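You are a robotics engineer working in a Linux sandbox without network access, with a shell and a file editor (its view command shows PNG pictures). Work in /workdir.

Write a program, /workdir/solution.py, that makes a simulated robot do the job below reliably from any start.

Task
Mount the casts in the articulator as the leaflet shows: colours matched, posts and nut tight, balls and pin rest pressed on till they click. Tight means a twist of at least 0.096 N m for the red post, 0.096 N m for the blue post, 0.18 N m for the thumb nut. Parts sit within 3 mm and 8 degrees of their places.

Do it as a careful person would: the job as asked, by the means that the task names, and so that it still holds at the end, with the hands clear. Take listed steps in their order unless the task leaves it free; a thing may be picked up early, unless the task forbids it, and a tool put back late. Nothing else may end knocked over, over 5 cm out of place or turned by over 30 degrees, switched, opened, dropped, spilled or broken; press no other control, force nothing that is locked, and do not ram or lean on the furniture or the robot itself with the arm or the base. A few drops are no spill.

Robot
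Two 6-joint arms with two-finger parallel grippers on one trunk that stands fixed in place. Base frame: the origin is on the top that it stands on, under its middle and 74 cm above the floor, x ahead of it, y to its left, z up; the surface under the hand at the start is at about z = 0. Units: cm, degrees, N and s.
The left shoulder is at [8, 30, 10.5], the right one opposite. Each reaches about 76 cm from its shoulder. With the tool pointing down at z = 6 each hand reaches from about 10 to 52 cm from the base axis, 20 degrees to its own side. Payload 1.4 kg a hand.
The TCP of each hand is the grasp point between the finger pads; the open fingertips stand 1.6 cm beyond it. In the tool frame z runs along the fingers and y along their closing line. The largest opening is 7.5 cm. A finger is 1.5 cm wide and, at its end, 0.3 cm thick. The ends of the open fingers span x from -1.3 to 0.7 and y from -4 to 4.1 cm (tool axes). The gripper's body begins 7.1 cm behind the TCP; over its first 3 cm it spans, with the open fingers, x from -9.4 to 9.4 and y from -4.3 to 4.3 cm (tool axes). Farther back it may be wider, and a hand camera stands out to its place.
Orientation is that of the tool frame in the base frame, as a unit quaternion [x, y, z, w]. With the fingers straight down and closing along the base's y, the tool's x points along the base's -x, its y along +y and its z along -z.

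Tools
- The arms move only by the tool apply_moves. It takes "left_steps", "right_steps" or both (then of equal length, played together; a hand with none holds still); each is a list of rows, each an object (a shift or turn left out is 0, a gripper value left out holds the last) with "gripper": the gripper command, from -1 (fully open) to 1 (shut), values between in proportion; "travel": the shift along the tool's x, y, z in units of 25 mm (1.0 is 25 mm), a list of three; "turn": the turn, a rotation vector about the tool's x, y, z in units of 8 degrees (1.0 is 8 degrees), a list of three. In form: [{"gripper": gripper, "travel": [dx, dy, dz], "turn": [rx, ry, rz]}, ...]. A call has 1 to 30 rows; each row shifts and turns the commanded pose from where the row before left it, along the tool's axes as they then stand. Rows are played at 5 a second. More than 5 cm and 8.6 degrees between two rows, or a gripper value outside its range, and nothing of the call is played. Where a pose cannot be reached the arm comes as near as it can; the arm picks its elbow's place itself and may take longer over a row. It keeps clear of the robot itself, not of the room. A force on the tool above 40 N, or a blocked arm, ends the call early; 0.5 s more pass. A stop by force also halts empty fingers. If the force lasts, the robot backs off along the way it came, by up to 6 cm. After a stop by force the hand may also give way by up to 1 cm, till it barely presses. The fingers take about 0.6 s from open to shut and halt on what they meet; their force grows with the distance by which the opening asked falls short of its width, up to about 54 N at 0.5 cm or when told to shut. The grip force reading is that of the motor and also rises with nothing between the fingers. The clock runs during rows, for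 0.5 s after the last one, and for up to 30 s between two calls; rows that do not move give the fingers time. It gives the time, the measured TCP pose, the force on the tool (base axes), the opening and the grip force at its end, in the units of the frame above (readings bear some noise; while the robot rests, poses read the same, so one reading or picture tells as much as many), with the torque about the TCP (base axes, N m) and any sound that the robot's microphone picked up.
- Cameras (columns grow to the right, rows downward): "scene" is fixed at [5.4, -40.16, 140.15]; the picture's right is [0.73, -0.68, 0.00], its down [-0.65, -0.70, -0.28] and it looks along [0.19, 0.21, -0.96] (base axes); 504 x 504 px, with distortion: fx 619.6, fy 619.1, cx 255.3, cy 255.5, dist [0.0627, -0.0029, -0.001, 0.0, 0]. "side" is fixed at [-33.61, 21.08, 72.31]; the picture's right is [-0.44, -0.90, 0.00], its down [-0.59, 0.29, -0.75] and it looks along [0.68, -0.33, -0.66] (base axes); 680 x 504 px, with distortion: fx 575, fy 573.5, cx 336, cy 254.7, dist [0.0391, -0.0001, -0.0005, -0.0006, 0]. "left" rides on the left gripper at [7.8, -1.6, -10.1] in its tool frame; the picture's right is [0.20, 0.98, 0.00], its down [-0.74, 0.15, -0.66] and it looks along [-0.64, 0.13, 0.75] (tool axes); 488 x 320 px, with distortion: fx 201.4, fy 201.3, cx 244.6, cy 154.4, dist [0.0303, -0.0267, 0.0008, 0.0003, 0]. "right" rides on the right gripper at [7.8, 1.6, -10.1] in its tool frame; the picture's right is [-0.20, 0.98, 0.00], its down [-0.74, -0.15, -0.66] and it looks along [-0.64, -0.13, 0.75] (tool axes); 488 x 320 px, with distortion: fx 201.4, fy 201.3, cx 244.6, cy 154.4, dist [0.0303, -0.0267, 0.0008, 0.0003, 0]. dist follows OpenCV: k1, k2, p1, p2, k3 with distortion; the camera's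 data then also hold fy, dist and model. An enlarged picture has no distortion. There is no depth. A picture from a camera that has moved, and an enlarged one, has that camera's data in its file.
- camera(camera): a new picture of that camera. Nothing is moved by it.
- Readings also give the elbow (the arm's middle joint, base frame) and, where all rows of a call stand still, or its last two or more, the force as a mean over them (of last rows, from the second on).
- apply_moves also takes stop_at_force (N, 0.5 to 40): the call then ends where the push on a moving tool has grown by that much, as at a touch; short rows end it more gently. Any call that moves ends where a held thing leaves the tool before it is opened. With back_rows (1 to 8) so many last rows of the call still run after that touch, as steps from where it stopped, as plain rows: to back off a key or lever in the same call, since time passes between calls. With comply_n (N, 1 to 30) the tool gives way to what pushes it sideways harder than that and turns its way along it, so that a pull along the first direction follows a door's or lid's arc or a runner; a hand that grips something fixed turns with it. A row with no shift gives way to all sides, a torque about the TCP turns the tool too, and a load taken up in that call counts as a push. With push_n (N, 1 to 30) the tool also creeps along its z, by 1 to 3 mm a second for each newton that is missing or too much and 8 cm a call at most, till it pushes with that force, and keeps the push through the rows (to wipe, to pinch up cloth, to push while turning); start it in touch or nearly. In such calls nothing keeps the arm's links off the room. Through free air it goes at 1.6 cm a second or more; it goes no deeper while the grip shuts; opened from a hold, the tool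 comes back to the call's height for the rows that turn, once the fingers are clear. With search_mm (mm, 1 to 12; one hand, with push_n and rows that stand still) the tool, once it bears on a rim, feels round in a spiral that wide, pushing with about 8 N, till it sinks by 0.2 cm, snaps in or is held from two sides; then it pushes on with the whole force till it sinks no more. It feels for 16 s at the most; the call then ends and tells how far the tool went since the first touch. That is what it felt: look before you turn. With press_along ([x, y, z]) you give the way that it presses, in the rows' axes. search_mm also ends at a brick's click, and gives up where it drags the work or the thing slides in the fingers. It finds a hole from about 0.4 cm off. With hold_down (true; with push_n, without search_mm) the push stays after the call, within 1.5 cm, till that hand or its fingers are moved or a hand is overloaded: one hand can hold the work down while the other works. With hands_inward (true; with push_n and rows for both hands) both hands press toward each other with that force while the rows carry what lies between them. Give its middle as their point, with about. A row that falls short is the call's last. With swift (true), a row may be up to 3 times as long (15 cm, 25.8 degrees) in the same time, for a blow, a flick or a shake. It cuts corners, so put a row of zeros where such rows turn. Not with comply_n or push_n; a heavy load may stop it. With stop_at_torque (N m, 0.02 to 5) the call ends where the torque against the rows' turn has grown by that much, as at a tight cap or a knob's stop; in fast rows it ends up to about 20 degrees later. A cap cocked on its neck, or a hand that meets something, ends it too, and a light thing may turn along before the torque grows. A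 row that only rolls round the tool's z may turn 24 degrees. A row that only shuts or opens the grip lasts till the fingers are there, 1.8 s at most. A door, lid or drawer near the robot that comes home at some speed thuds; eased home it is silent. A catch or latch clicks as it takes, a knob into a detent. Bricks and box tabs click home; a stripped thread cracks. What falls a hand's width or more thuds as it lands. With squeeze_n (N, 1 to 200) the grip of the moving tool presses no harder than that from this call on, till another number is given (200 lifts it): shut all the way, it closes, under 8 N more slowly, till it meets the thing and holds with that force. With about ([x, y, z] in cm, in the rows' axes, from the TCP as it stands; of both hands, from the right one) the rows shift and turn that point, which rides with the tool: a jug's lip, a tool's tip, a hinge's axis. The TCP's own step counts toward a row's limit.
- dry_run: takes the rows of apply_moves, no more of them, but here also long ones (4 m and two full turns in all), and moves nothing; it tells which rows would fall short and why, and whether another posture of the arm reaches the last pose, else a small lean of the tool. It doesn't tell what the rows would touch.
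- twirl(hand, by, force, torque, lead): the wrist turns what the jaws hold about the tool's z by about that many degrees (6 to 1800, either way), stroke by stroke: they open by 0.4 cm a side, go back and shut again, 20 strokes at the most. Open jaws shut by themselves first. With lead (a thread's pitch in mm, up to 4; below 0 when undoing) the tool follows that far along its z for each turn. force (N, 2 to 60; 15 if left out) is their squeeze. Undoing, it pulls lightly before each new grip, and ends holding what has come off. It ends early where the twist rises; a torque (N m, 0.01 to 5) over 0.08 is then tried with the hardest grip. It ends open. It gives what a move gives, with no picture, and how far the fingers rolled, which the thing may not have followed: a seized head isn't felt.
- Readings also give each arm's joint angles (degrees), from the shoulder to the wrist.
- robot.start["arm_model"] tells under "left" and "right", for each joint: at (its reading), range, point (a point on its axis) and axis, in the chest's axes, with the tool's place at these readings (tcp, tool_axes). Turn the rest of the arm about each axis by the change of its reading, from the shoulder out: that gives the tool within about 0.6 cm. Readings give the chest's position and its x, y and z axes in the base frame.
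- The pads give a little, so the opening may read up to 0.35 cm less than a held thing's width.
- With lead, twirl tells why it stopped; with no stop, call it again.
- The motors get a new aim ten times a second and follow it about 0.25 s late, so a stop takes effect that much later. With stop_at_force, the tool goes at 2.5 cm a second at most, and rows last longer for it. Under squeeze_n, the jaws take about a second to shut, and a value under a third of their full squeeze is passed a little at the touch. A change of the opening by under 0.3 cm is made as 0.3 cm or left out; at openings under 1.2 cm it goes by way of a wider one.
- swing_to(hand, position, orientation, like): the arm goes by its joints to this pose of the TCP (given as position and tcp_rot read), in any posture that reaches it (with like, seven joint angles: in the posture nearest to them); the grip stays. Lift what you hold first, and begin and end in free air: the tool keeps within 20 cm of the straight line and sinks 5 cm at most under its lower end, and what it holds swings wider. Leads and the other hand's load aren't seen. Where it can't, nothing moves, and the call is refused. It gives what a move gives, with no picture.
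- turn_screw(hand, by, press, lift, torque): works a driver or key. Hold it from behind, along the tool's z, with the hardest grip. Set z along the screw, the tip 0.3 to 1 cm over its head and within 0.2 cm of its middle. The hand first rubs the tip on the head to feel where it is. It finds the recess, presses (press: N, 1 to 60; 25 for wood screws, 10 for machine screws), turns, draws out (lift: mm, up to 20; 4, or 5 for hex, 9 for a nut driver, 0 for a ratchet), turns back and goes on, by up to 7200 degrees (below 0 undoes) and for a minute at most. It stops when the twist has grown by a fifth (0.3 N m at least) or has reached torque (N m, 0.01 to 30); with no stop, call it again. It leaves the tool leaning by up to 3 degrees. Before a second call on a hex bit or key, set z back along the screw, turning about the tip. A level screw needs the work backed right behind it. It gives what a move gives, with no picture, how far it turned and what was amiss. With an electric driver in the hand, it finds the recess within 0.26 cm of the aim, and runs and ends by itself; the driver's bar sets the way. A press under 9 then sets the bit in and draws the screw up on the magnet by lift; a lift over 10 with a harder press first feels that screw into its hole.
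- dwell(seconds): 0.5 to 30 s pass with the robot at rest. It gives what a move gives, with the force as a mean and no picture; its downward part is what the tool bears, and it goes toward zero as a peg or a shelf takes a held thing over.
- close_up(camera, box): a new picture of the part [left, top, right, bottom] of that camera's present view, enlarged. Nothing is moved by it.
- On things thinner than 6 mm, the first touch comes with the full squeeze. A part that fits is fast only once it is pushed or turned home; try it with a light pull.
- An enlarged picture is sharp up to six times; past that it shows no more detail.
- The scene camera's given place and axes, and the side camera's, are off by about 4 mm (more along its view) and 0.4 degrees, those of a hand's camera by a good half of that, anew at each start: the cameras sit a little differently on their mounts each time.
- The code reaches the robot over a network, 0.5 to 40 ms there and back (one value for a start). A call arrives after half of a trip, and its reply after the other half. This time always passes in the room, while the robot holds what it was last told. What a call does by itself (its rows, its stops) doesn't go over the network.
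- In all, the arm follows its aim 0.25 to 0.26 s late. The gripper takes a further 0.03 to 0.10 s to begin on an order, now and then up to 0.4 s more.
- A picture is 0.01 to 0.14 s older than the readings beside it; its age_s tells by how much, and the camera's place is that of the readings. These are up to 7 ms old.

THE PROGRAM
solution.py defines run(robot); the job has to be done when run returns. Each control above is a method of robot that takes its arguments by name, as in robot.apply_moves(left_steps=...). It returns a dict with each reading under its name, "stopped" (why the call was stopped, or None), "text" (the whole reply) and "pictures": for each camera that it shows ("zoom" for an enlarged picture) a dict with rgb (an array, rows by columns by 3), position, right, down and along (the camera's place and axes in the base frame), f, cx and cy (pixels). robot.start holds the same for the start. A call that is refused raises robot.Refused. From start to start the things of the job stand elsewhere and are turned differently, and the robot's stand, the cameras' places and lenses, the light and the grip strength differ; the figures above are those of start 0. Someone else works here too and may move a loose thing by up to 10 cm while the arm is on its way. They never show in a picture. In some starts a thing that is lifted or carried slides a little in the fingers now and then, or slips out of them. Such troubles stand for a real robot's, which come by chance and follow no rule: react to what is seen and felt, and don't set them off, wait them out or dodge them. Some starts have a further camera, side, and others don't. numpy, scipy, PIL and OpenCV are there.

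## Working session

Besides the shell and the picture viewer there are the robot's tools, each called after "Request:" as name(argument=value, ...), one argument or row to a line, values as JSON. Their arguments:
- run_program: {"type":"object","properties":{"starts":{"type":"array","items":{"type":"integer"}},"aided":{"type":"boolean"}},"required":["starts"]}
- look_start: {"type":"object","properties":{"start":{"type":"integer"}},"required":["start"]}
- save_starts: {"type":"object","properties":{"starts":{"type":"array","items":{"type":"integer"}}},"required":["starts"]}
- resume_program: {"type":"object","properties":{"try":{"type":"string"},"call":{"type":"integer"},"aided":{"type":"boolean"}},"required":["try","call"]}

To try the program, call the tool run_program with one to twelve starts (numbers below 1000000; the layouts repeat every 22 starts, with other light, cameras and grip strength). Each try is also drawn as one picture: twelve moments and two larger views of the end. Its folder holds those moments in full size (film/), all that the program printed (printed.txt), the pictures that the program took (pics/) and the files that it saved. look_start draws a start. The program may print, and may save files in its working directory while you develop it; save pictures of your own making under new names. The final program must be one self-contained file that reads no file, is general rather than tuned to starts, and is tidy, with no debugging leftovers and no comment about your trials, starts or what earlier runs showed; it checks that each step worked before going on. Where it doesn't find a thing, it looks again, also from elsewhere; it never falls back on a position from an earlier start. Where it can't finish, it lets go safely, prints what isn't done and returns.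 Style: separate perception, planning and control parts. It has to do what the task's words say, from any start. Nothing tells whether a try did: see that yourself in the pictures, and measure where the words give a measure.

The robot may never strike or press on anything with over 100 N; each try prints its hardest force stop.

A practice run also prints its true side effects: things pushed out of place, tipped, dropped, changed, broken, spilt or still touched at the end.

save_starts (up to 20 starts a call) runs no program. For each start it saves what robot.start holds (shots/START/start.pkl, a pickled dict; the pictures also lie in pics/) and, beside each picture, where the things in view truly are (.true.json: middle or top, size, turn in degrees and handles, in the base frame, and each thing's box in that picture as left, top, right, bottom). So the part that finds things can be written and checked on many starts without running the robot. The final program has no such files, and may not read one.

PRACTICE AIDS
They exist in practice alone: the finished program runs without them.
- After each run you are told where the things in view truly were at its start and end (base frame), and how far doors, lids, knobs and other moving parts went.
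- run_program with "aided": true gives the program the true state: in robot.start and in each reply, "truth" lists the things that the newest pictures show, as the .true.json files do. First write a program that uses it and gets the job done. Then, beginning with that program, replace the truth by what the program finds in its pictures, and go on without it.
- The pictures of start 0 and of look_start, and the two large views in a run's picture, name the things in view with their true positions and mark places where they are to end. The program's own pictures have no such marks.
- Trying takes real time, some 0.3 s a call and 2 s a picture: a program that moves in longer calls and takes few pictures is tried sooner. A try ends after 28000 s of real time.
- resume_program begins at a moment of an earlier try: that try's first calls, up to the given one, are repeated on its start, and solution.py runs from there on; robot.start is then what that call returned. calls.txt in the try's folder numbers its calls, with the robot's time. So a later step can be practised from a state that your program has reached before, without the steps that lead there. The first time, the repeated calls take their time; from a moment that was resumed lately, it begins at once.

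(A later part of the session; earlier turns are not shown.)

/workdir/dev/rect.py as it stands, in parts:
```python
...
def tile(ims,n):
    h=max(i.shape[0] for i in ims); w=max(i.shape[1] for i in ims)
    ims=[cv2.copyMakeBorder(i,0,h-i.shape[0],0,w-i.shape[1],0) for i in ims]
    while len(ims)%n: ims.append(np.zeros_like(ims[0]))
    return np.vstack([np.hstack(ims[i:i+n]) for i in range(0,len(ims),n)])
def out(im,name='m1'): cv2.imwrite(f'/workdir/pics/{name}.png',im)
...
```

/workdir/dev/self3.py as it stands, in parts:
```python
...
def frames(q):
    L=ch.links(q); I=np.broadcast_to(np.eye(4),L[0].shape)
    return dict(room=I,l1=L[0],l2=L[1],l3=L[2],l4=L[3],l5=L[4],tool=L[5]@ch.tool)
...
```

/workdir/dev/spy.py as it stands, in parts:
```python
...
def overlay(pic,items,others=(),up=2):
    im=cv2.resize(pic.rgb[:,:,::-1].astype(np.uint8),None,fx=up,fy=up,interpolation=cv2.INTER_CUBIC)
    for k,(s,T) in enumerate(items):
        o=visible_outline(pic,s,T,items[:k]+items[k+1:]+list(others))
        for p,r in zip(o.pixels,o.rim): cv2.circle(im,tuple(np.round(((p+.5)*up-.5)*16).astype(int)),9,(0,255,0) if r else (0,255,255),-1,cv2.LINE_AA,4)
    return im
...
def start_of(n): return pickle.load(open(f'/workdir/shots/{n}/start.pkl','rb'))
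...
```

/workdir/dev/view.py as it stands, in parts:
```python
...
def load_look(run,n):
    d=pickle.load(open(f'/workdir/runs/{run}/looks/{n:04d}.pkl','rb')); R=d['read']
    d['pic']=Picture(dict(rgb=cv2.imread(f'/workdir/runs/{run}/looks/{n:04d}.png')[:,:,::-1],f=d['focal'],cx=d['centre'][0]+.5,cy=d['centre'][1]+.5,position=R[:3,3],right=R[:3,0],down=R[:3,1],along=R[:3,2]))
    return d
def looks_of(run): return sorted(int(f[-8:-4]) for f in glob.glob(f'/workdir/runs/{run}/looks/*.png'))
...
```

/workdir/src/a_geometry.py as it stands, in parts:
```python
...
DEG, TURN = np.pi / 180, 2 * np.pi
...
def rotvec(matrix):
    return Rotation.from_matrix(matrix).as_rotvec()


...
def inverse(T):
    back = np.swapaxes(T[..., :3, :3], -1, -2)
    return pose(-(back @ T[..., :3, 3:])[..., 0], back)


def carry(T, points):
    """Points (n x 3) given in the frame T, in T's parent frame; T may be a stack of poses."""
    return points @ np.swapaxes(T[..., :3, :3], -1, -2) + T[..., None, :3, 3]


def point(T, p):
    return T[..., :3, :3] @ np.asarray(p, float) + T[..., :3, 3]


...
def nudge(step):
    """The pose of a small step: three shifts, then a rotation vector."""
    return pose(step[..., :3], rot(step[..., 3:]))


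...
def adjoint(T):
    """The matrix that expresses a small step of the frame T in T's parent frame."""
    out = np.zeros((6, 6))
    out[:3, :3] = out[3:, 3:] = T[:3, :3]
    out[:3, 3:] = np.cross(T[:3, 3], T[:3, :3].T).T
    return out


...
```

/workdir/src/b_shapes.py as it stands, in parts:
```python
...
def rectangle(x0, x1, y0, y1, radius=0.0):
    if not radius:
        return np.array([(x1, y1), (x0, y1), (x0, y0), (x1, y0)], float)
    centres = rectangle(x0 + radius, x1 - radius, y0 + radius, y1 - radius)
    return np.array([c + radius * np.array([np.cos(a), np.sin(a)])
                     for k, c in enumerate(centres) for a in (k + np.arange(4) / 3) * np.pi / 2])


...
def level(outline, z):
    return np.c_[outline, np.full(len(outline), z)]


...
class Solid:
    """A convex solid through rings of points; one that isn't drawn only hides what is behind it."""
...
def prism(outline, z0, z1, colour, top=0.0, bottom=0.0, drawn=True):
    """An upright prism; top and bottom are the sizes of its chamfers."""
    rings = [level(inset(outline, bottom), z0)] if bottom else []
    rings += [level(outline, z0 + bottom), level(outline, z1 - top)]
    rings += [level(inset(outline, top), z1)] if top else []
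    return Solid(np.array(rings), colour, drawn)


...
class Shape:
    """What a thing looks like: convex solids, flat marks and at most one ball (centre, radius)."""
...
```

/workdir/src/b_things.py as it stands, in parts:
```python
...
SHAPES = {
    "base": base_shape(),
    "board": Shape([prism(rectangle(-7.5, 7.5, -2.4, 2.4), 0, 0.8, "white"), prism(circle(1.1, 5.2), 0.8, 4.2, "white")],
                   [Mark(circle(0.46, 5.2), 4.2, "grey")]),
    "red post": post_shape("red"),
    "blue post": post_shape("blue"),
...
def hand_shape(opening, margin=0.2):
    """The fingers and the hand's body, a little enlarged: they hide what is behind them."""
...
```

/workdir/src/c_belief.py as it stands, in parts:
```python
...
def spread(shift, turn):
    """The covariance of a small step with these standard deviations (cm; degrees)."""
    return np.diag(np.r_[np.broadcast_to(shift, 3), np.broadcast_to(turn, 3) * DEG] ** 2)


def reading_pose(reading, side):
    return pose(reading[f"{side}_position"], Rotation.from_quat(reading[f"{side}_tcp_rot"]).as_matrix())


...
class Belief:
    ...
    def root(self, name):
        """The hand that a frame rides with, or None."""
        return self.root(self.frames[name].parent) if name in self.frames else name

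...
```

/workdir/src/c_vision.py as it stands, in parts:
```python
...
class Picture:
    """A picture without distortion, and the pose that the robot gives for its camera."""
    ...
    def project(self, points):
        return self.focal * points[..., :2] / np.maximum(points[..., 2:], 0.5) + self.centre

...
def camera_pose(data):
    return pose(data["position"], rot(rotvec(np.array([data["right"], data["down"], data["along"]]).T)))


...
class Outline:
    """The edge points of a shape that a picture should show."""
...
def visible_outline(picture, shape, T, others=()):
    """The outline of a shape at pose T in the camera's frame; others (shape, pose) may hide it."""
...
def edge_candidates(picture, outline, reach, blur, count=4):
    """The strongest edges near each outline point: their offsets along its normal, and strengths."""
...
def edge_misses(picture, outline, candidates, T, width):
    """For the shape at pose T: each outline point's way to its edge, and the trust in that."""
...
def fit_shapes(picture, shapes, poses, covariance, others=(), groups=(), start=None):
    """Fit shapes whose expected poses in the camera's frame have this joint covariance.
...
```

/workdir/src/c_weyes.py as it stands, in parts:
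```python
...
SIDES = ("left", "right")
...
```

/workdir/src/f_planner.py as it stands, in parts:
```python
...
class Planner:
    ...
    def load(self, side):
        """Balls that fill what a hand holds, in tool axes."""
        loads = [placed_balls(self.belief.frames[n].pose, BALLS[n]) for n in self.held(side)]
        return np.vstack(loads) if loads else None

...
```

```bash
cd /workdir; cat src/b_shapes.py | sed -n 1,198p
```

```text
# ======================================================================================
# Shapes of the parts
# ======================================================================================

EDGE_SPACING = 0.12
ROUND = 40


def circle(radius, x=0.0, y=0.0):
    a = np.arange(ROUND) * 2 * np.pi / ROUND
    return np.c_[x + radius * np.cos(a), y + radius * np.sin(a)]


def rectangle(x0, x1, y0, y1, radius=0.0):
    if not radius:
        return np.array([(x1, y1), (x0, y1), (x0, y0), (x1, y0)], float)
    centres = rectangle(x0 + radius, x1 - radius, y0 + radius, y1 - radius)
    return np.array([c + radius * np.array([np.cos(a), np.sin(a)])
                     for k, c in enumerate(centres) for a in (k + np.arange(4) / 3) * np.pi / 2])


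def mirrored(*right_half):
    """An outline from its right half, listed from the front to the back."""
    return np.array(list(right_half) + [(-x, y) for x, y in right_half[::-1] if x], float)


def inset(outline, by):
    along = unit(np.roll(outline, -1, 0) - outline)
    inward = np.c_[-along[:, 1], along[:, 0]]
    before = np.roll(inward, 1, 0)
    return outline + by * (inward + before) / (1 + (inward * before).sum(1))[:, None]


def level(outline, z):
    return np.c_[outline, np.full(len(outline), z)]


@dataclass
class Solid:
    """A convex solid through rings of points; one that isn't drawn only hides what is behind it."""
    rings: np.ndarray
    colour: str
    drawn: bool = True

    def __post_init__(self):
        low, high = self.rings[:-1], self.rings[1:]
        self.sides = unit(np.cross(np.roll(low, -1, 1) - high, np.roll(high, -1, 1) - low))
        self.ends = unit(np.array([np.cross(r - r.mean(0), np.roll(r, -1, 0) - r.mean(0)).sum(0) * s
                                   for r, s in ((self.rings[0], -1), (self.rings[-1], 1))]))
        every = 2 if self.rings.shape[1] == ROUND else 1
        self.normals = np.vstack([self.sides[:, ::every].reshape(-1, 3), self.ends])
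        on_faces = np.vstack([low[:, ::every].reshape(-1, 3), self.rings[[0, -1], 0]])
        self.offsets = (self.normals * on_faces).sum(1)
        self.corners = self.rings.reshape(-1, 3)
        self.centre = (self.corners.min(0) + self.corners.max(0)) / 2
        self.radius = norm(self.corners - self.centre).max()

    def edges(self):
        """Each edge's two ends and the normals of its two faces."""
        count = self.rings.shape[1]
        faces = np.concatenate([np.tile(self.ends[0], (1, count, 1)), self.sides, np.tile(self.ends[1], (1, count, 1))])
        around = self.rings, np.roll(self.rings, -1, 1), faces[:-1], faces[1:]
        upward = self.rings[:-1], self.rings[1:], np.roll(self.sides, 1, 1), self.sides
        return [np.vstack([a.reshape(-1, 3), b.reshape(-1, 3)]) for a, b in zip(around, upward)]

    def contains(self, points):
        return (points @ self.normals.T - self.offsets).max(1) < 0

    def entry(self, eye, points):
        """At which share of its way each ray from the eye to a point enters this solid; inf where it doesn't."""
        rays = points - eye
        near = np.flatnonzero(norm(np.cross(unit(rays), self.centre - eye)) < self.radius)
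        speed = rays[near] @ self.normals.T
        reached = (self.offsets - self.normals @ eye) / np.where(np.abs(speed) < 1e-9, 1e-9, speed)
        enter = np.where(speed < 0, reached, 0).max(1, initial=0)
        leave = np.where(speed < 0, 1, reached).min(1, initial=1)
        out = np.full(len(points), np.inf)
        out[near] = np.where(enter < leave, enter, np.inf)
        return out

    def blocks(self, eye, points):
        return np.isfinite(self.entry(eye, points))


def prism(outline, z0, z1, colour, top=0.0, bottom=0.0, drawn=True):
    """An upright prism; top and bottom are the sizes of its chamfers."""
    rings = [level(inset(outline, bottom), z0)] if bottom else []
    rings += [level(outline, z0 + bottom), level(outline, z1 - top)]
    rings += [level(inset(outline, top), z1)] if top else []
    return Solid(np.array(rings), colour, drawn)


@dataclass
class Mark:
    """A flat mark or the mouth of a hole, on a face that looks up (1) or down (-1)."""
    outline: np.ndarray
    z: float
    colour: str
    facing: int = 1

    def covers(self, points):
        along, towards = np.roll(self.outline, -1, 0) - self.outline, points[:, None, :2] - self.outline
        left = along[:, 0] * towards[..., 1] - along[:, 1] * towards[..., 0]
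        return (left > 0).all(1) & (np.abs(points[:, 2] - self.z) < 0.1)


def along_edges(a, b):
    """Evenly spaced points on edges: their edge, place, direction and share of its length."""
    counts = np.maximum(np.round(norm(b - a) / EDGE_SPACING), 1).astype(int)
    edge = np.repeat(np.arange(len(a)), counts)
    fraction = (np.concatenate([np.arange(n) for n in counts]) + 0.5) / counts[edge]
    return edge, a[edge] + fraction[:, None] * (b - a)[edge], unit(b - a)[edge], (norm(b - a) / counts)[edge]


class Shape:
    """What a thing looks like: convex solids, flat marks and at most one ball (centre, radius)."""

    def __init__(self, solids, marks=(), ball=None):
        self.solids, self.marks, self.ball = list(solids), list(marks), ball
        rows = [self._solid_edges(s) for s in self.solids if s.drawn] + [self._mark_edges(m) for m in self.marks]
        self.points, self.tangents, self.first, self.second, self.lengths, self.sharp, self.hollow = (
            np.concatenate(column) for column in zip(*rows))
        if ball:
            centre, radius = ball
            rings = [level(circle(radius * np.cos(a)), centre[2] + radius * np.sin(a)) for a in np.linspace(-1.3, 1.3, 7)]
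            self.solids.append(Solid(np.array(rings), "grey", drawn=False))
        self.corners = np.vstack([s.corners for s in self.solids])
        self.centre = (self.corners.min(0) + self.corners.max(0)) / 2
        self.radius = norm(self.corners - self.centre).max()

    def _solid_edges(self, solid):
        a, b, first, second = solid.edges()
        edge, points, tangents, lengths = along_edges(a, b)
        first, second = first[edge], second[edge]
        cosine = (first * second).sum(1, keepdims=True)
        others = [s for s in self.solids if s.drawn and s is not solid]

        def buried(offset, solids=others):
            return np.any([s.contains(points + 0.015 * offset) for s in solids] + [np.zeros(len(points), bool)], 0)

        def seamless(face, other):
            beyond = 2 * unit(other - cosine * face)
            return buried(beyond - face, [s for s in others if s.colour == solid.colour]) & ~buried(beyond + face)

        off_first, off_second = buried(first - second / 2), buried(second - first / 2)
        hollow = buried(first + second)
        keep = np.where(hollow, off_first ^ off_second, ~(off_first | off_second))
        keep &= ~(seamless(first, second) | seamless(second, first))
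        first, second = (np.where((hollow & off)[:, None], -n, n) for off, n in ((off_first, first), (off_second, second)))
        return [v[keep] for v in (points, tangents, first, second, lengths, cosine[:, 0] < np.cos(33 * DEG), hollow)]

    @staticmethod
    def _mark_edges(mark):
        ring = level(mark.outline, mark.z)
        _, points, tangents, lengths = along_edges(ring, np.roll(ring, -1, 0))
        normals, yes = np.tile(mark.facing * Z, (len(points), 1)), np.ones(len(points), bool)
        return points, tangents, normals, normals, lengths, yes, ~yes

    def outline(self, eye):
        """The edge points that face an eye: place, direction, length, a way off the surface, rim or not."""
        sight = unit(eye - self.points)
        a, b = (sight * self.first).sum(1), (sight * self.second).sum(1)
        rim = ((a > 0) != (b > 0)) & ~self.hollow
        use = rim | (self.sharp & (np.minimum(a, b) > 0.08))
        rows = [self.points[use], self.tangents[use], self.lengths[use], unit(self.first + self.second)[use], rim[use]]
        if self.ball:
            centre, radius = self.ball
            back = radius ** 2 / norm(eye - centre)
            frame = turn_onto(Z, unit(eye - centre))
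            ring = level(circle(np.sqrt(radius ** 2 - back ** 2)), back) @ frame.T
            extra = [centre + ring, unit(np.cross(frame[:, 2], ring)), np.full(ROUND, 2 * np.pi * radius / ROUND),
                     unit(ring), np.ones(ROUND, bool)]
            rows = [np.concatenate(pair) for pair in zip(rows, extra)]
        return rows

    def colours_seen(self, eye, points):
        """For rays from the eye to points: at which share of their way they meet the shape, and its colour there."""
        entries = np.array([solid.entry(eye, points) for solid in self.solids])
        shares, colours = entries.min(0), np.array([s.colour for s in self.solids], object)[entries.argmin(0)]
        for mark in self.marks:
            colours[mark.covers(eye + shares.clip(0, 1)[:, None] * (points - eye))] = mark.colour
        return shares, colours


class Blob:
    """Balls (x, y, z, radius) that only hide what is behind them."""

    def __init__(self, balls):
        self.balls, self.solids = balls, [self]
        self.centre = balls[:, :3].mean(0)
        self.radius = (norm(balls[:, :3] - self.centre) + balls[:, 3]).max()

    def blocks(self, eye, points):
        rays, centres = points - eye, self.balls[:, :3] - eye
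        nearest = (rays @ centres.T / (rays ** 2).sum(1, keepdims=True)).clip(0, 1)
        return (norm(nearest[..., None] * rays[:, None] - centres) < self.balls[:, 3]).any(1)
```

```bash
cd /workdir; cat > dev/fing.py <<'EOF'
import sys; sys.path.insert(0,'/workdir/dev')
from view import *
def start_zoom(n,side,up=3.0,centre=None):
    s=start_of(n); p=s['pictures'][side]; mount=inverse(reading_pose(s,side))@camera_pose(p)
    K=np.array([[p['f'],0,p['cx']-.5],[0,p.get('fy',p['f']),p['cy']-.5],[0,0,1]])
    mid=point(inverse(mount),(0,0,0.8)); f=p['f']*up; c=np.array([243.5,159.5])-f*mid[:2]/mid[2]
    K2=np.array([[f,0,c[0]],[0,f,c[1]],[0,0,1]])
    m=cv2.initUndistortRectifyMap(K,np.array(p['dist'],float),None,K2,(488,320),cv2.CV_32FC1)
    rgb=cv2.remap(p['rgb'],*m,cv2.INTER_CUBIC)
    return Picture(dict(p,rgb=rgb,f=f,cx=c[0]+.5,cy=c[1]+.5)),mount,s[side+'_grip_width']
if __name__=='__main__':
    ims=[]
    for n in (0,1,51):
        for side in SIDES:
            pic,mount,w=start_zoom(n,side); print(n,side,mount[:3,3],w)
            ims.append(overlay(pic,[(hand_shape(w,0),inverse(mount))] if 0 else [],[],1.6))
    out(tile(ims,2))
EOF
python3 dev/fing.py; ls shots | tr '\n' ' '
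```

```text
0 left [ 7.91 -1.76 -9.98] 7.49
0 right [ 7.89  1.66 -9.95] 7.49
1 left [ 7.87 -1.47 -9.99] 7.49
1 right [ 7.74  1.64 -9.91] 7.49
51 left [  7.86  -1.5  -10.01] 7.5
51 right [ 7.73  1.68 -9.92] 7.5
0 1 10 11 12 13 14 15 16 17 18 19 2 20 21 22 23 29 3 4 5 50 51 8 9 
```

View /workdir/pics/m1.png

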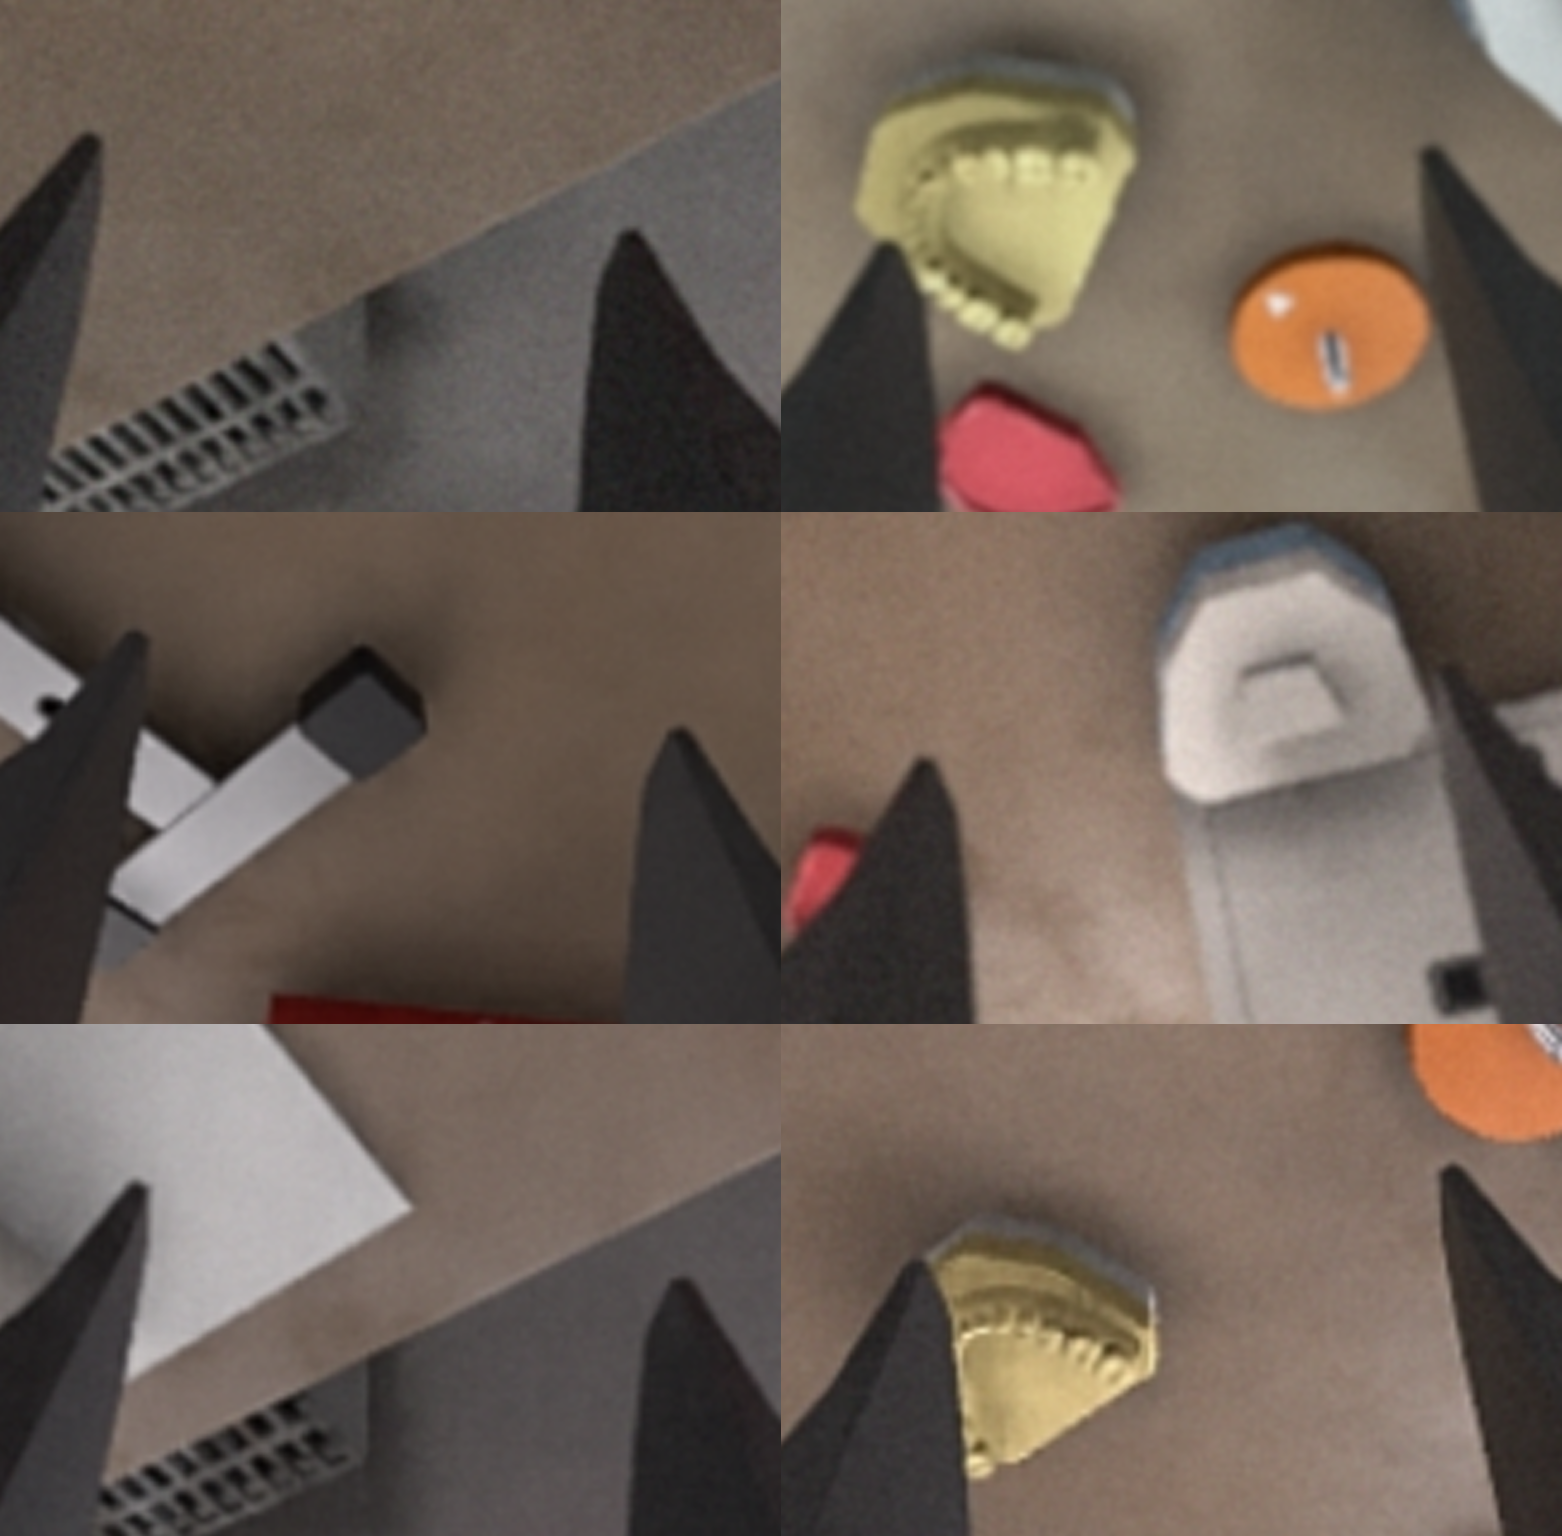

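```bash
cd /workdir; cat src/c_belief.py | sed -n 1,210p | grep -v '^\s*$' | sed -n 60,190p
```

```text
    def _grow(self, count):
        self.covariance = np.pad(self.covariance, (0, count))
        return slice(len(self.covariance) - count, len(self.covariance))
    def _reset(self, at, covariance):
        self.covariance[at], self.covariance[:, at] = 0, 0
        self.covariance[at, at] = covariance
    def add_hand(self, side, chain, reading):
        hand = self.hands[side] = HandError(chain, self._grow(len(HandError.PRIOR)), read_joints(chain, reading, side))
        self._reset(hand.at, np.diag(hand.PRIOR ** 2))
    def put(self, name, parent, T, covariance):
        """Say anew where a frame is in its parent, forgetting what was known of it."""
        at = self.frames[name].at if name in self.frames else self._grow(6)
        self.frames[name] = Frame(parent, T, at)
        self._reset(at, covariance)
    def lose(self, name):
        """Forget where a thing is. Till it is found again it lies far under the floor, with all that rides on it."""
        self.put(name, None, pose(-1000 * Z), np.zeros((6, 6)))
    def known(self, names):
        return [name for name in names if self.pose(name)[2, 3] > -100]
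    def loosen(self, name, covariance):
        at = self.frames[name].at
        self.covariance[at, at] += covariance
    def _fade(self, at, kept, covariance):
        self.covariance[at] *= kept
        self.covariance[:, at] *= kept
        self.covariance[at, at] += (1 - kept ** 2) * covariance
    def fade(self, name, kept, covariance):
        """Let a frame's small offset from its parent partly give way to a new, unknown one."""
        frame = self.frames[name]
        frame.pose = nudge(kept * step_of(frame.pose))
        self._fade(frame.at, kept, covariance)
    def stir(self, name, shift, turn):
        """Allow for a slide and a spin of a thing on what it rests on (cm; degrees)."""
        level_axes = adjoint(pose(rotation=self.pose(name)[:3, :3].T))
        self.loosen(name, level_axes @ spread((shift, shift, 0), (0, 0, turn)) @ level_axes.T)
    def shake(self, side, turn):
        """Allow for a bend of each joint of an arm by about this many degrees."""
        at = self.hands[side].wandering
        self.covariance[at, at] += (turn * DEG) ** 2 * np.eye(6)
    def hang(self, name, parent):
        """Let a frame ride with another parent from now on."""
        T, slope = self.relative(name, parent)
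        frame = self.frames[name]
        self.covariance[frame.at] = slope @ self.covariance
        self.covariance[:, frame.at] = self.covariance @ slope.T
        frame.parent, frame.pose = parent, T
    def follow(self, side, reading):
        """Take a hand's new reading."""
        hand = self.hands[side]
        joints = read_joints(hand.chain, reading, side)
        way = norm((joints - hand.joints) * JOINT_WEIGHTS)
        hand.play = np.clip(hand.play - (joints - hand.joints), -hand.PLAY, hand.PLAY)
        hand.joints = joints
        kept = np.exp(-(way + min(10 * way, 2)) / 20)
        hand.values[-6:] *= kept
        self._fade(hand.wandering, kept, np.diag(hand.WANDER ** 2))
    def root(self, name):
        """The hand that a frame rides with, or None."""
        return self.root(self.frames[name].parent) if name in self.frames else name
    def pose(self, name):
        if name is None or name in self.hands:
            return self.hands[name].pose if name else np.eye(4)
        return self.pose(self.frames[name].parent) @ self.frames[name].pose
    def _slope(self, name):
        slope = np.zeros((6, len(self.covariance)))
        if name in self.hands:
            slope[:, self.hands[name].at] = self.hands[name].slope()
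        elif name is not None:
            frame = self.frames[name]
            slope = adjoint(inverse(frame.pose)) @ self._slope(frame.parent)
            slope[:, frame.at] = np.eye(6)
        return slope
    def relative(self, name, other):
        """A frame's pose in another, and how a step of it depends on the filter's state."""
        T = inverse(self.pose(other)) @ self.pose(name)
        return T, self._slope(name) - adjoint(inverse(T)) @ self._slope(other)
    def expect(self, names, other):
        """The poses of frames in another, and their joint covariance."""
        poses, slopes = zip(*(self.relative(name, other) for name in names))
        return poses, np.vstack(slopes) @ self.covariance @ np.vstack(slopes).T
    def surprise(self, name, other, T, information, gradient):
        """A finding's squared distance from what was expected, in standard deviations."""
        (expected,), covariance = self.expect([name], other)
        off = step_of(inverse(expected) @ T)
        return off @ np.linalg.solve(np.eye(6) + information @ covariance, information @ off + 2 * gradient)
    def absorb(self, findings):
        """Take in findings (name, other frame, pose in it, information, gradient)."""
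        information = block_diag(*(f[3] for f in findings))
        gradient = np.concatenate([f[4] for f in findings])
        taken = np.zeros(len(self.covariance))
        for _ in range(3):
            poses, slopes = zip(*(self.relative(*f[:2]) for f in findings))
            slope = np.vstack(slopes)
            off = np.concatenate([step_of(inverse(f[2]) @ T) for f, T in zip(findings, poses)])
            shared = self.covariance @ slope.T
            gain = np.linalg.solve(np.eye(len(off)) + slope @ shared @ information, shared.T).T
            step = gain @ (gradient + information @ (slope @ taken - off)) - taken
            taken += step
            for hand in self.hands.values():
                hand.values += step[hand.at]
            for frame in self.frames.values():
                frame.pose = frame.pose @ nudge(step[frame.at])
        self.covariance -= gain @ information @ shared.T
        self.covariance = (self.covariance + self.covariance.T) / 2
    def insist(self, name, other, T, shift, turn):
        """Take in that a frame is at T in another, within these deviations (cm; degrees)."""
        self.absorb([(name, other, T, np.diag(1 / spread(shift, turn).diagonal()), np.zeros(6))])
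```

```bash
cd /workdir; cat > dev/fing2.py <<'EOF'
import sys; sys.path.insert(0,'/workdir/dev')
from view import *
from scipy.optimize import least_squares
from scipy.spatial import ConvexHull
def nominal(side):
    s=start_of(0); m=inverse(reading_pose(s,side))@camera_pose(s['pictures'][side]); m[:3,3]=(7.815,-1.62 if side=='left' else 1.62,-10.05); return m
NOM={s:nominal(s) for s in SIDES}
def collect():
    data=[]
    for r in sorted(glob.glob('/workdir/runs/03[56]_start*')):
        run=os.path.basename(r); got={s:[] for s in SIDES}; last=None
        for n in looks_of(run):
            d=pickle.load(open(f'{r}/looks/{n:04d}.pkl','rb')); side=d['camera']; last=d
            if side=='scene' or not 400<d['focal']<800: continue
            b,op,_=pickle.loads(d['state'])
            if any(b.root(k)==side for k in SHAPES) or op[side]<5.5: continue
            P=carry(inverse(NOM[side]),np.array([(0.5,s*op[side]/2,z) for s in(-1,1) for z in (1.6,0)])); px=d['focal']*P[:,:2]/P[:,2:]+d['centre']
            if (px>(25,10)).all() and (px<(463,315)).all(): got[side].append((n,op[side]))
        b=pickle.loads(last['state'])[0]
        for s in SIDES:
            g=got[s][::max(len(got[s])//5,1)][:5]
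            if g: data.append((run,s,g,b.frames[s+' camera'].pose))
    return data
if __name__=='__main__':
    data=collect(); pickle.dump(data,open('/workdir/dev/fingdata.pkl','wb')); print([(r[2:],s[0],len(g)) for r,s,g,_ in data])
    for s in SIDES:
        print(s,np.std([rotvec((inverse(NOM[s])@inverse(reading_pose(start_of(n),s))@camera_pose(start_of(n)['pictures'][s]))[:3,:3])/DEG for n in (0,1,2,3,4,5,8,9)],0))
EOF
time python3 dev/fing2.py
```

```text
[('5_start0', 'r', 2), ('5_start1', 'r', 5), ('5_start16', 'l', 3), ('5_start16', 'r', 5), ('5_start2', 'l', 5), ('5_start2', 'r', 5), ('5_start3', 'l', 5), ('5_start3', 'r', 5), ('5_start4', 'l', 5), ('5_start4', 'r', 4), ('5_start5', 'l', 5), ('5_start5', 'r', 5), ('5_start9', 'l', 5), ('5_start9', 'r', 3), ('6_start0', 'r', 2), ('6_start1', 'r', 5), ('6_start10', 'l', 5), ('6_start10', 'r', 5), ('6_start11', 'l', 5), ('6_start4', 'l', 5), ('6_start4', 'r', 1), ('6_start50', 'l', 5), ('6_start51', 'l', 2), ('6_start51', 'r', 5), ('6_start8', 'l', 5), ('6_start8', 'r', 5)]
left [0.04 0.07 0.07]
right [0.08 0.04 0.05]
real	0m22.112s
user	0m3.248s
sys	0m2.941s
```

```bash
cd /workdir; cat > dev/fing3.py <<'EOF'
import sys; sys.path.insert(0,'/workdir/dev')
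from fing2 import *
data=pickle.load(open('/workdir/dev/fingdata.pkl','rb'))
# rings: z, back, front, inner, outer
P0=np.array([[-1.0,-3.0,0.55,0.0,0.85],[1.0,-1.5,0.5,0,0.4],[1.55,-0.95,0.45,0,0.28]])
def rings(P,w,s): return np.array([level(rectangle(b,f,*sorted((s*(w/2+i),s*(w/2+o)))),z) for z,b,f,i,o in P])
def shape_of(P,w): return Shape([Solid(rings(P,w,s),'black') for s in(-1,1)]+[prism(rectangle(-3.5,0.7,*sorted((s*(w/2-.1),s*(w/2+1.2)))),-3,-0.9,'black',drawn=False) for s in(-1,1)])
pics=[(k,load_look(r,n)['pic'],w) for k,(r,s,g,_) in enumerate(data) for n,w in g[:3]]
def edges(P,steps,first):
    E=[];ims=[]
    for k,pic,w in pics:
        side=data[k][1]; T=inverse(NOM[side]@nudge(steps[k])); sh=shape_of(P,w)
        A=adjoint(NOM[side]); C=A@spread((.25,.25,.35),.3)@A.T*(1 if first else .1)
        f=fit_shapes(pic,[sh],[T],C,groups=[[0]])[0]
        o=visible_outline(pic,sh,f.pose); o=Outline(*(v[o.rim] for v in (o.points,o.pixels,o.normals,o.weights,o.rim,o.swell)))
        wd=2.5 if first else 1.5
        miss,tr=edge_misses(pic,o,edge_candidates(pic,o,3*wd,1.0),f.pose,wd); ok=tr>.55
        E.append((o.pixels[ok]+miss[ok,None]*o.normals[ok],np.sign(o.points[ok,1]),o.weights[ok])); pic._gradients={}
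        ims.append((pic,sh,f))
    return E,ims
def resid_one(P,step,sw,pic,w,side,e):
    T=inverse(NOM[side]@nudge(step)); r=np.zeros(len(e[0]))
    for s in(-1,1):
        h=ConvexHull(pic.project(carry(T,rings(P,w,s).reshape(-1,3)))).equations; m=e[1]==s
        r[m]=(e[0][m]@h[:,:2].T+h[:,2]).max(1)
    return (r-sw*pic.focal/13)*np.sqrt(e[2]/10)/.6
free=np.ones_like(P0,bool); free[0,0]=False; free[:,3]=False
P=P0.copy(); steps=np.zeros((len(data),6)); sws=np.zeros(len(data)); nf=free.sum()
from scipy.sparse import lil_matrix
for it in range(3):
    E,ims=edges(P,steps,it==0)
    def un(x):
        Q=P0.copy(); Q[free]=x[:nf]; y=x[nf:].reshape(-1,7); return Q,y[:,:6],y[:,6]
    def res(x):
        Q,st,sw=un(x)
        return np.concatenate([resid_one(Q,st[k],sw[k],pic,w,data[k][1],e) for (k,pic,w),e in zip(pics,E)]+[(np.c_[st,sw]/np.r_[.22,.22,.3,[.25*DEG]*3,.02]).ravel()*.7,(Q-P0)[free]/.7])
    x=np.r_[P[free],np.c_[steps,sws].ravel()]; S=lil_matrix((len(res(x)),len(x))); i=0
    for (k,_,_),e in zip(pics,E): S[i:i+len(e[0]),:nf]=1; S[i:i+len(e[0]),nf+7*k:nf+7*k+7]=1; i+=len(e[0])
    for j in range(7*len(data)): S[i+j,nf+j]=1
    S[i+7*len(data):,:nf]=1
    r=least_squares(res,x,jac_sparsity=S,loss='soft_l1',x_scale=np.r_[[.1]*nf,np.tile([.1,.1,.1,.005,.005,.005,.02],len(data))],max_nfev=25)
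    P,steps,sws=un(r.x); print(it,'rms',np.sqrt((r.fun[:i]**2).mean()),'match',np.mean([f.match for _,_,f in ims])); print(P)
for k,(run,side,g,m) in enumerate(data): print(run[2:].ljust(10),side[0],'fingers',(NOM[side]@nudge(steps[k]))[:3,3]-NOM[side][:3,3],steps[k,3:]/DEG,'%.2f'%sws[k],'ekf',m[:3,3]-NOM[side][:3,3])
out(tile([overlay(p,[(sh,f.pose)],[],1.6) for p,sh,f in ims[3:60:10]],2))
EOF
time python3 dev/fing3.py
```

```text
0 rms 1.0547547003377054 match 0.5023724769840661
[[-1.   -2.47  0.68  0.    0.65]
 [ 0.29 -1.65  0.53  0.    0.38]
 [ 1.5  -0.52  0.56  0.    0.27]]
1 rms 0.4958399457689927 match 0.6969601632956526
[[-1.   -2.47  0.66  0.    0.64]
 [ 0.14 -1.7   0.52  0.    0.39]
 [ 1.46 -0.5   0.57  0.    0.26]]
2 rms 0.49384309540669413 match 0.6837610538156436
[[-1.   -2.46  0.67  0.    0.63]
 [ 0.14 -1.7   0.52  0.    0.39]
 [ 1.46 -0.5   0.57  0.    0.26]]
5_start0   r fingers [0.11 0.11 0.07] [-0.01  0.53 -0.13] 0.01 ekf [ 0.14  0.23 -0.02]
5_start1   r fingers [ 0.45  0.02 -0.39] [-0.27 -0.24 -0.04] 0.00 ekf [ 0.34 -0.04 -0.42]
5_start16  l fingers [ 0.2  -0.17 -0.14] [ 0.08 -0.58 -0.07] 0.01 ekf [ 0.17 -0.31 -0.18]
5_start16  r fingers [-0.07 -0.27 -0.01] [-0.01  0.02 -0.08] 0.01 ekf [-0.09 -0.18 -0.06]
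5_start2   l fingers [-0.09  0.12  0.12] [-0.07 -0.35 -0.18] 0.01 ekf [-0.09  0.06  0.18]
5_start2   r fingers [-0.02 -0.19 -0.  ] [ 0.28  0.14 -0.31] 0.01 ekf [-0.07 -0.04  0.07]
5_start3   l fingers [-0.03  0.23  0.04] [ 0.19 -0.39 -0.37] 0.01 ekf [-0.01  0.16  0.04]
5_start3   r fingers [-0.41 -0.01  0.27] [-0.15  0.52  0.01] 0.02 ekf [-0.52  0.03  0.31]
5_start4   l fingers [-0.13  0.25  0.15] [ 0.02 -0.53 -0.31] 0.01 ekf [-0.09  0.16  0.1 ]
5_start4   r fingers [-0.25  0.01  0.26] [ 0.24 -0.    0.2 ] 0.01 ekf [-0.2   0.02  0.4 ]
5_start5   l fingers [ 0.02  0.08 -0.46] [ 0.23 -0.34 -0.01] 0.01 ekf [ 0.03 -0.04 -0.48]
5_start5   r fingers [-0.03  0.02 -0.03] [-0.14  0.11 -0.08] 0.01 ekf [-0.17  0.07 -0.17]
5_start9   l fingers [-0.14  0.04  0.11] [-0.1  -0.31 -0.04] 0.00 ekf [-0.16 -0.01  0.1 ]
5_start9   r fingers [-0.01 -0.31 -0.21] [-0.27  0.17  0.13] 0.01 ekf [-0.   -0.23 -0.18]
6_start0   r fingers [0.11 0.12 0.07] [-0.01  0.5  -0.11] 0.01 ekf [0.14 0.24 0.05]
6_start1   r fingers [ 0.41 -0.03 -0.44] [ 0.02 -0.1   0.01] 0.00 ekf [ 0.36 -0.05 -0.39]
6_start10  l fingers [-0.17  0.26  0.21] [ 0.02 -0.35  0.02] 0.01 ekf [-0.21  0.15  0.2 ]
6_start10  r fingers [ 0.02 -0.08  0.06] [-0.05  0.36  0.21] 0.01 ekf [-0.04 -0.04  0.07]
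6_start11  l fingers [-0.01  0.31  0.27] [ 0.09 -0.3  -0.28] 0.01 ekf [-0.03  0.25  0.25]
6_start4   l fingers [-0.13  0.21  0.13] [ 0.03 -0.38 -0.3 ] 0.01 ekf [-0.1   0.14  0.14]
6_start4   r fingers [-0.22 -0.02  0.31] [0.07 0.13 0.14] 0.02 ekf [-0.18  0.02  0.19]
6_start50  l fingers [-0.21  0.09  0.12] [ 0.04 -0.22 -0.15] 0.01 ekf [-0.21  0.03  0.17]
6_start51  l fingers [ 0.13 -0.19  0.13] [ 0.11 -0.18 -0.08] 0.01 ekf [ 0.15 -0.21  0.11]
6_start51  r fingers [ 0.12 -0.1  -0.25] [0.02 0.1  0.01] 0.01 ekf [ 0.12 -0.08 -0.61]
6_start8   l fingers [-0.01 -0.12  0.21] [ 0.   -0.44 -0.09] 0.01 ekf [-0.08 -0.22  0.24]
6_start8   r fingers [-0.02  0.44 -0.14] [-0.68 -0.32 -0.06] -0.00 ekf [-0.2   0.3  -0.14]
real	0m29.059s
user	0m27.550s
sys	0m1.119s
```

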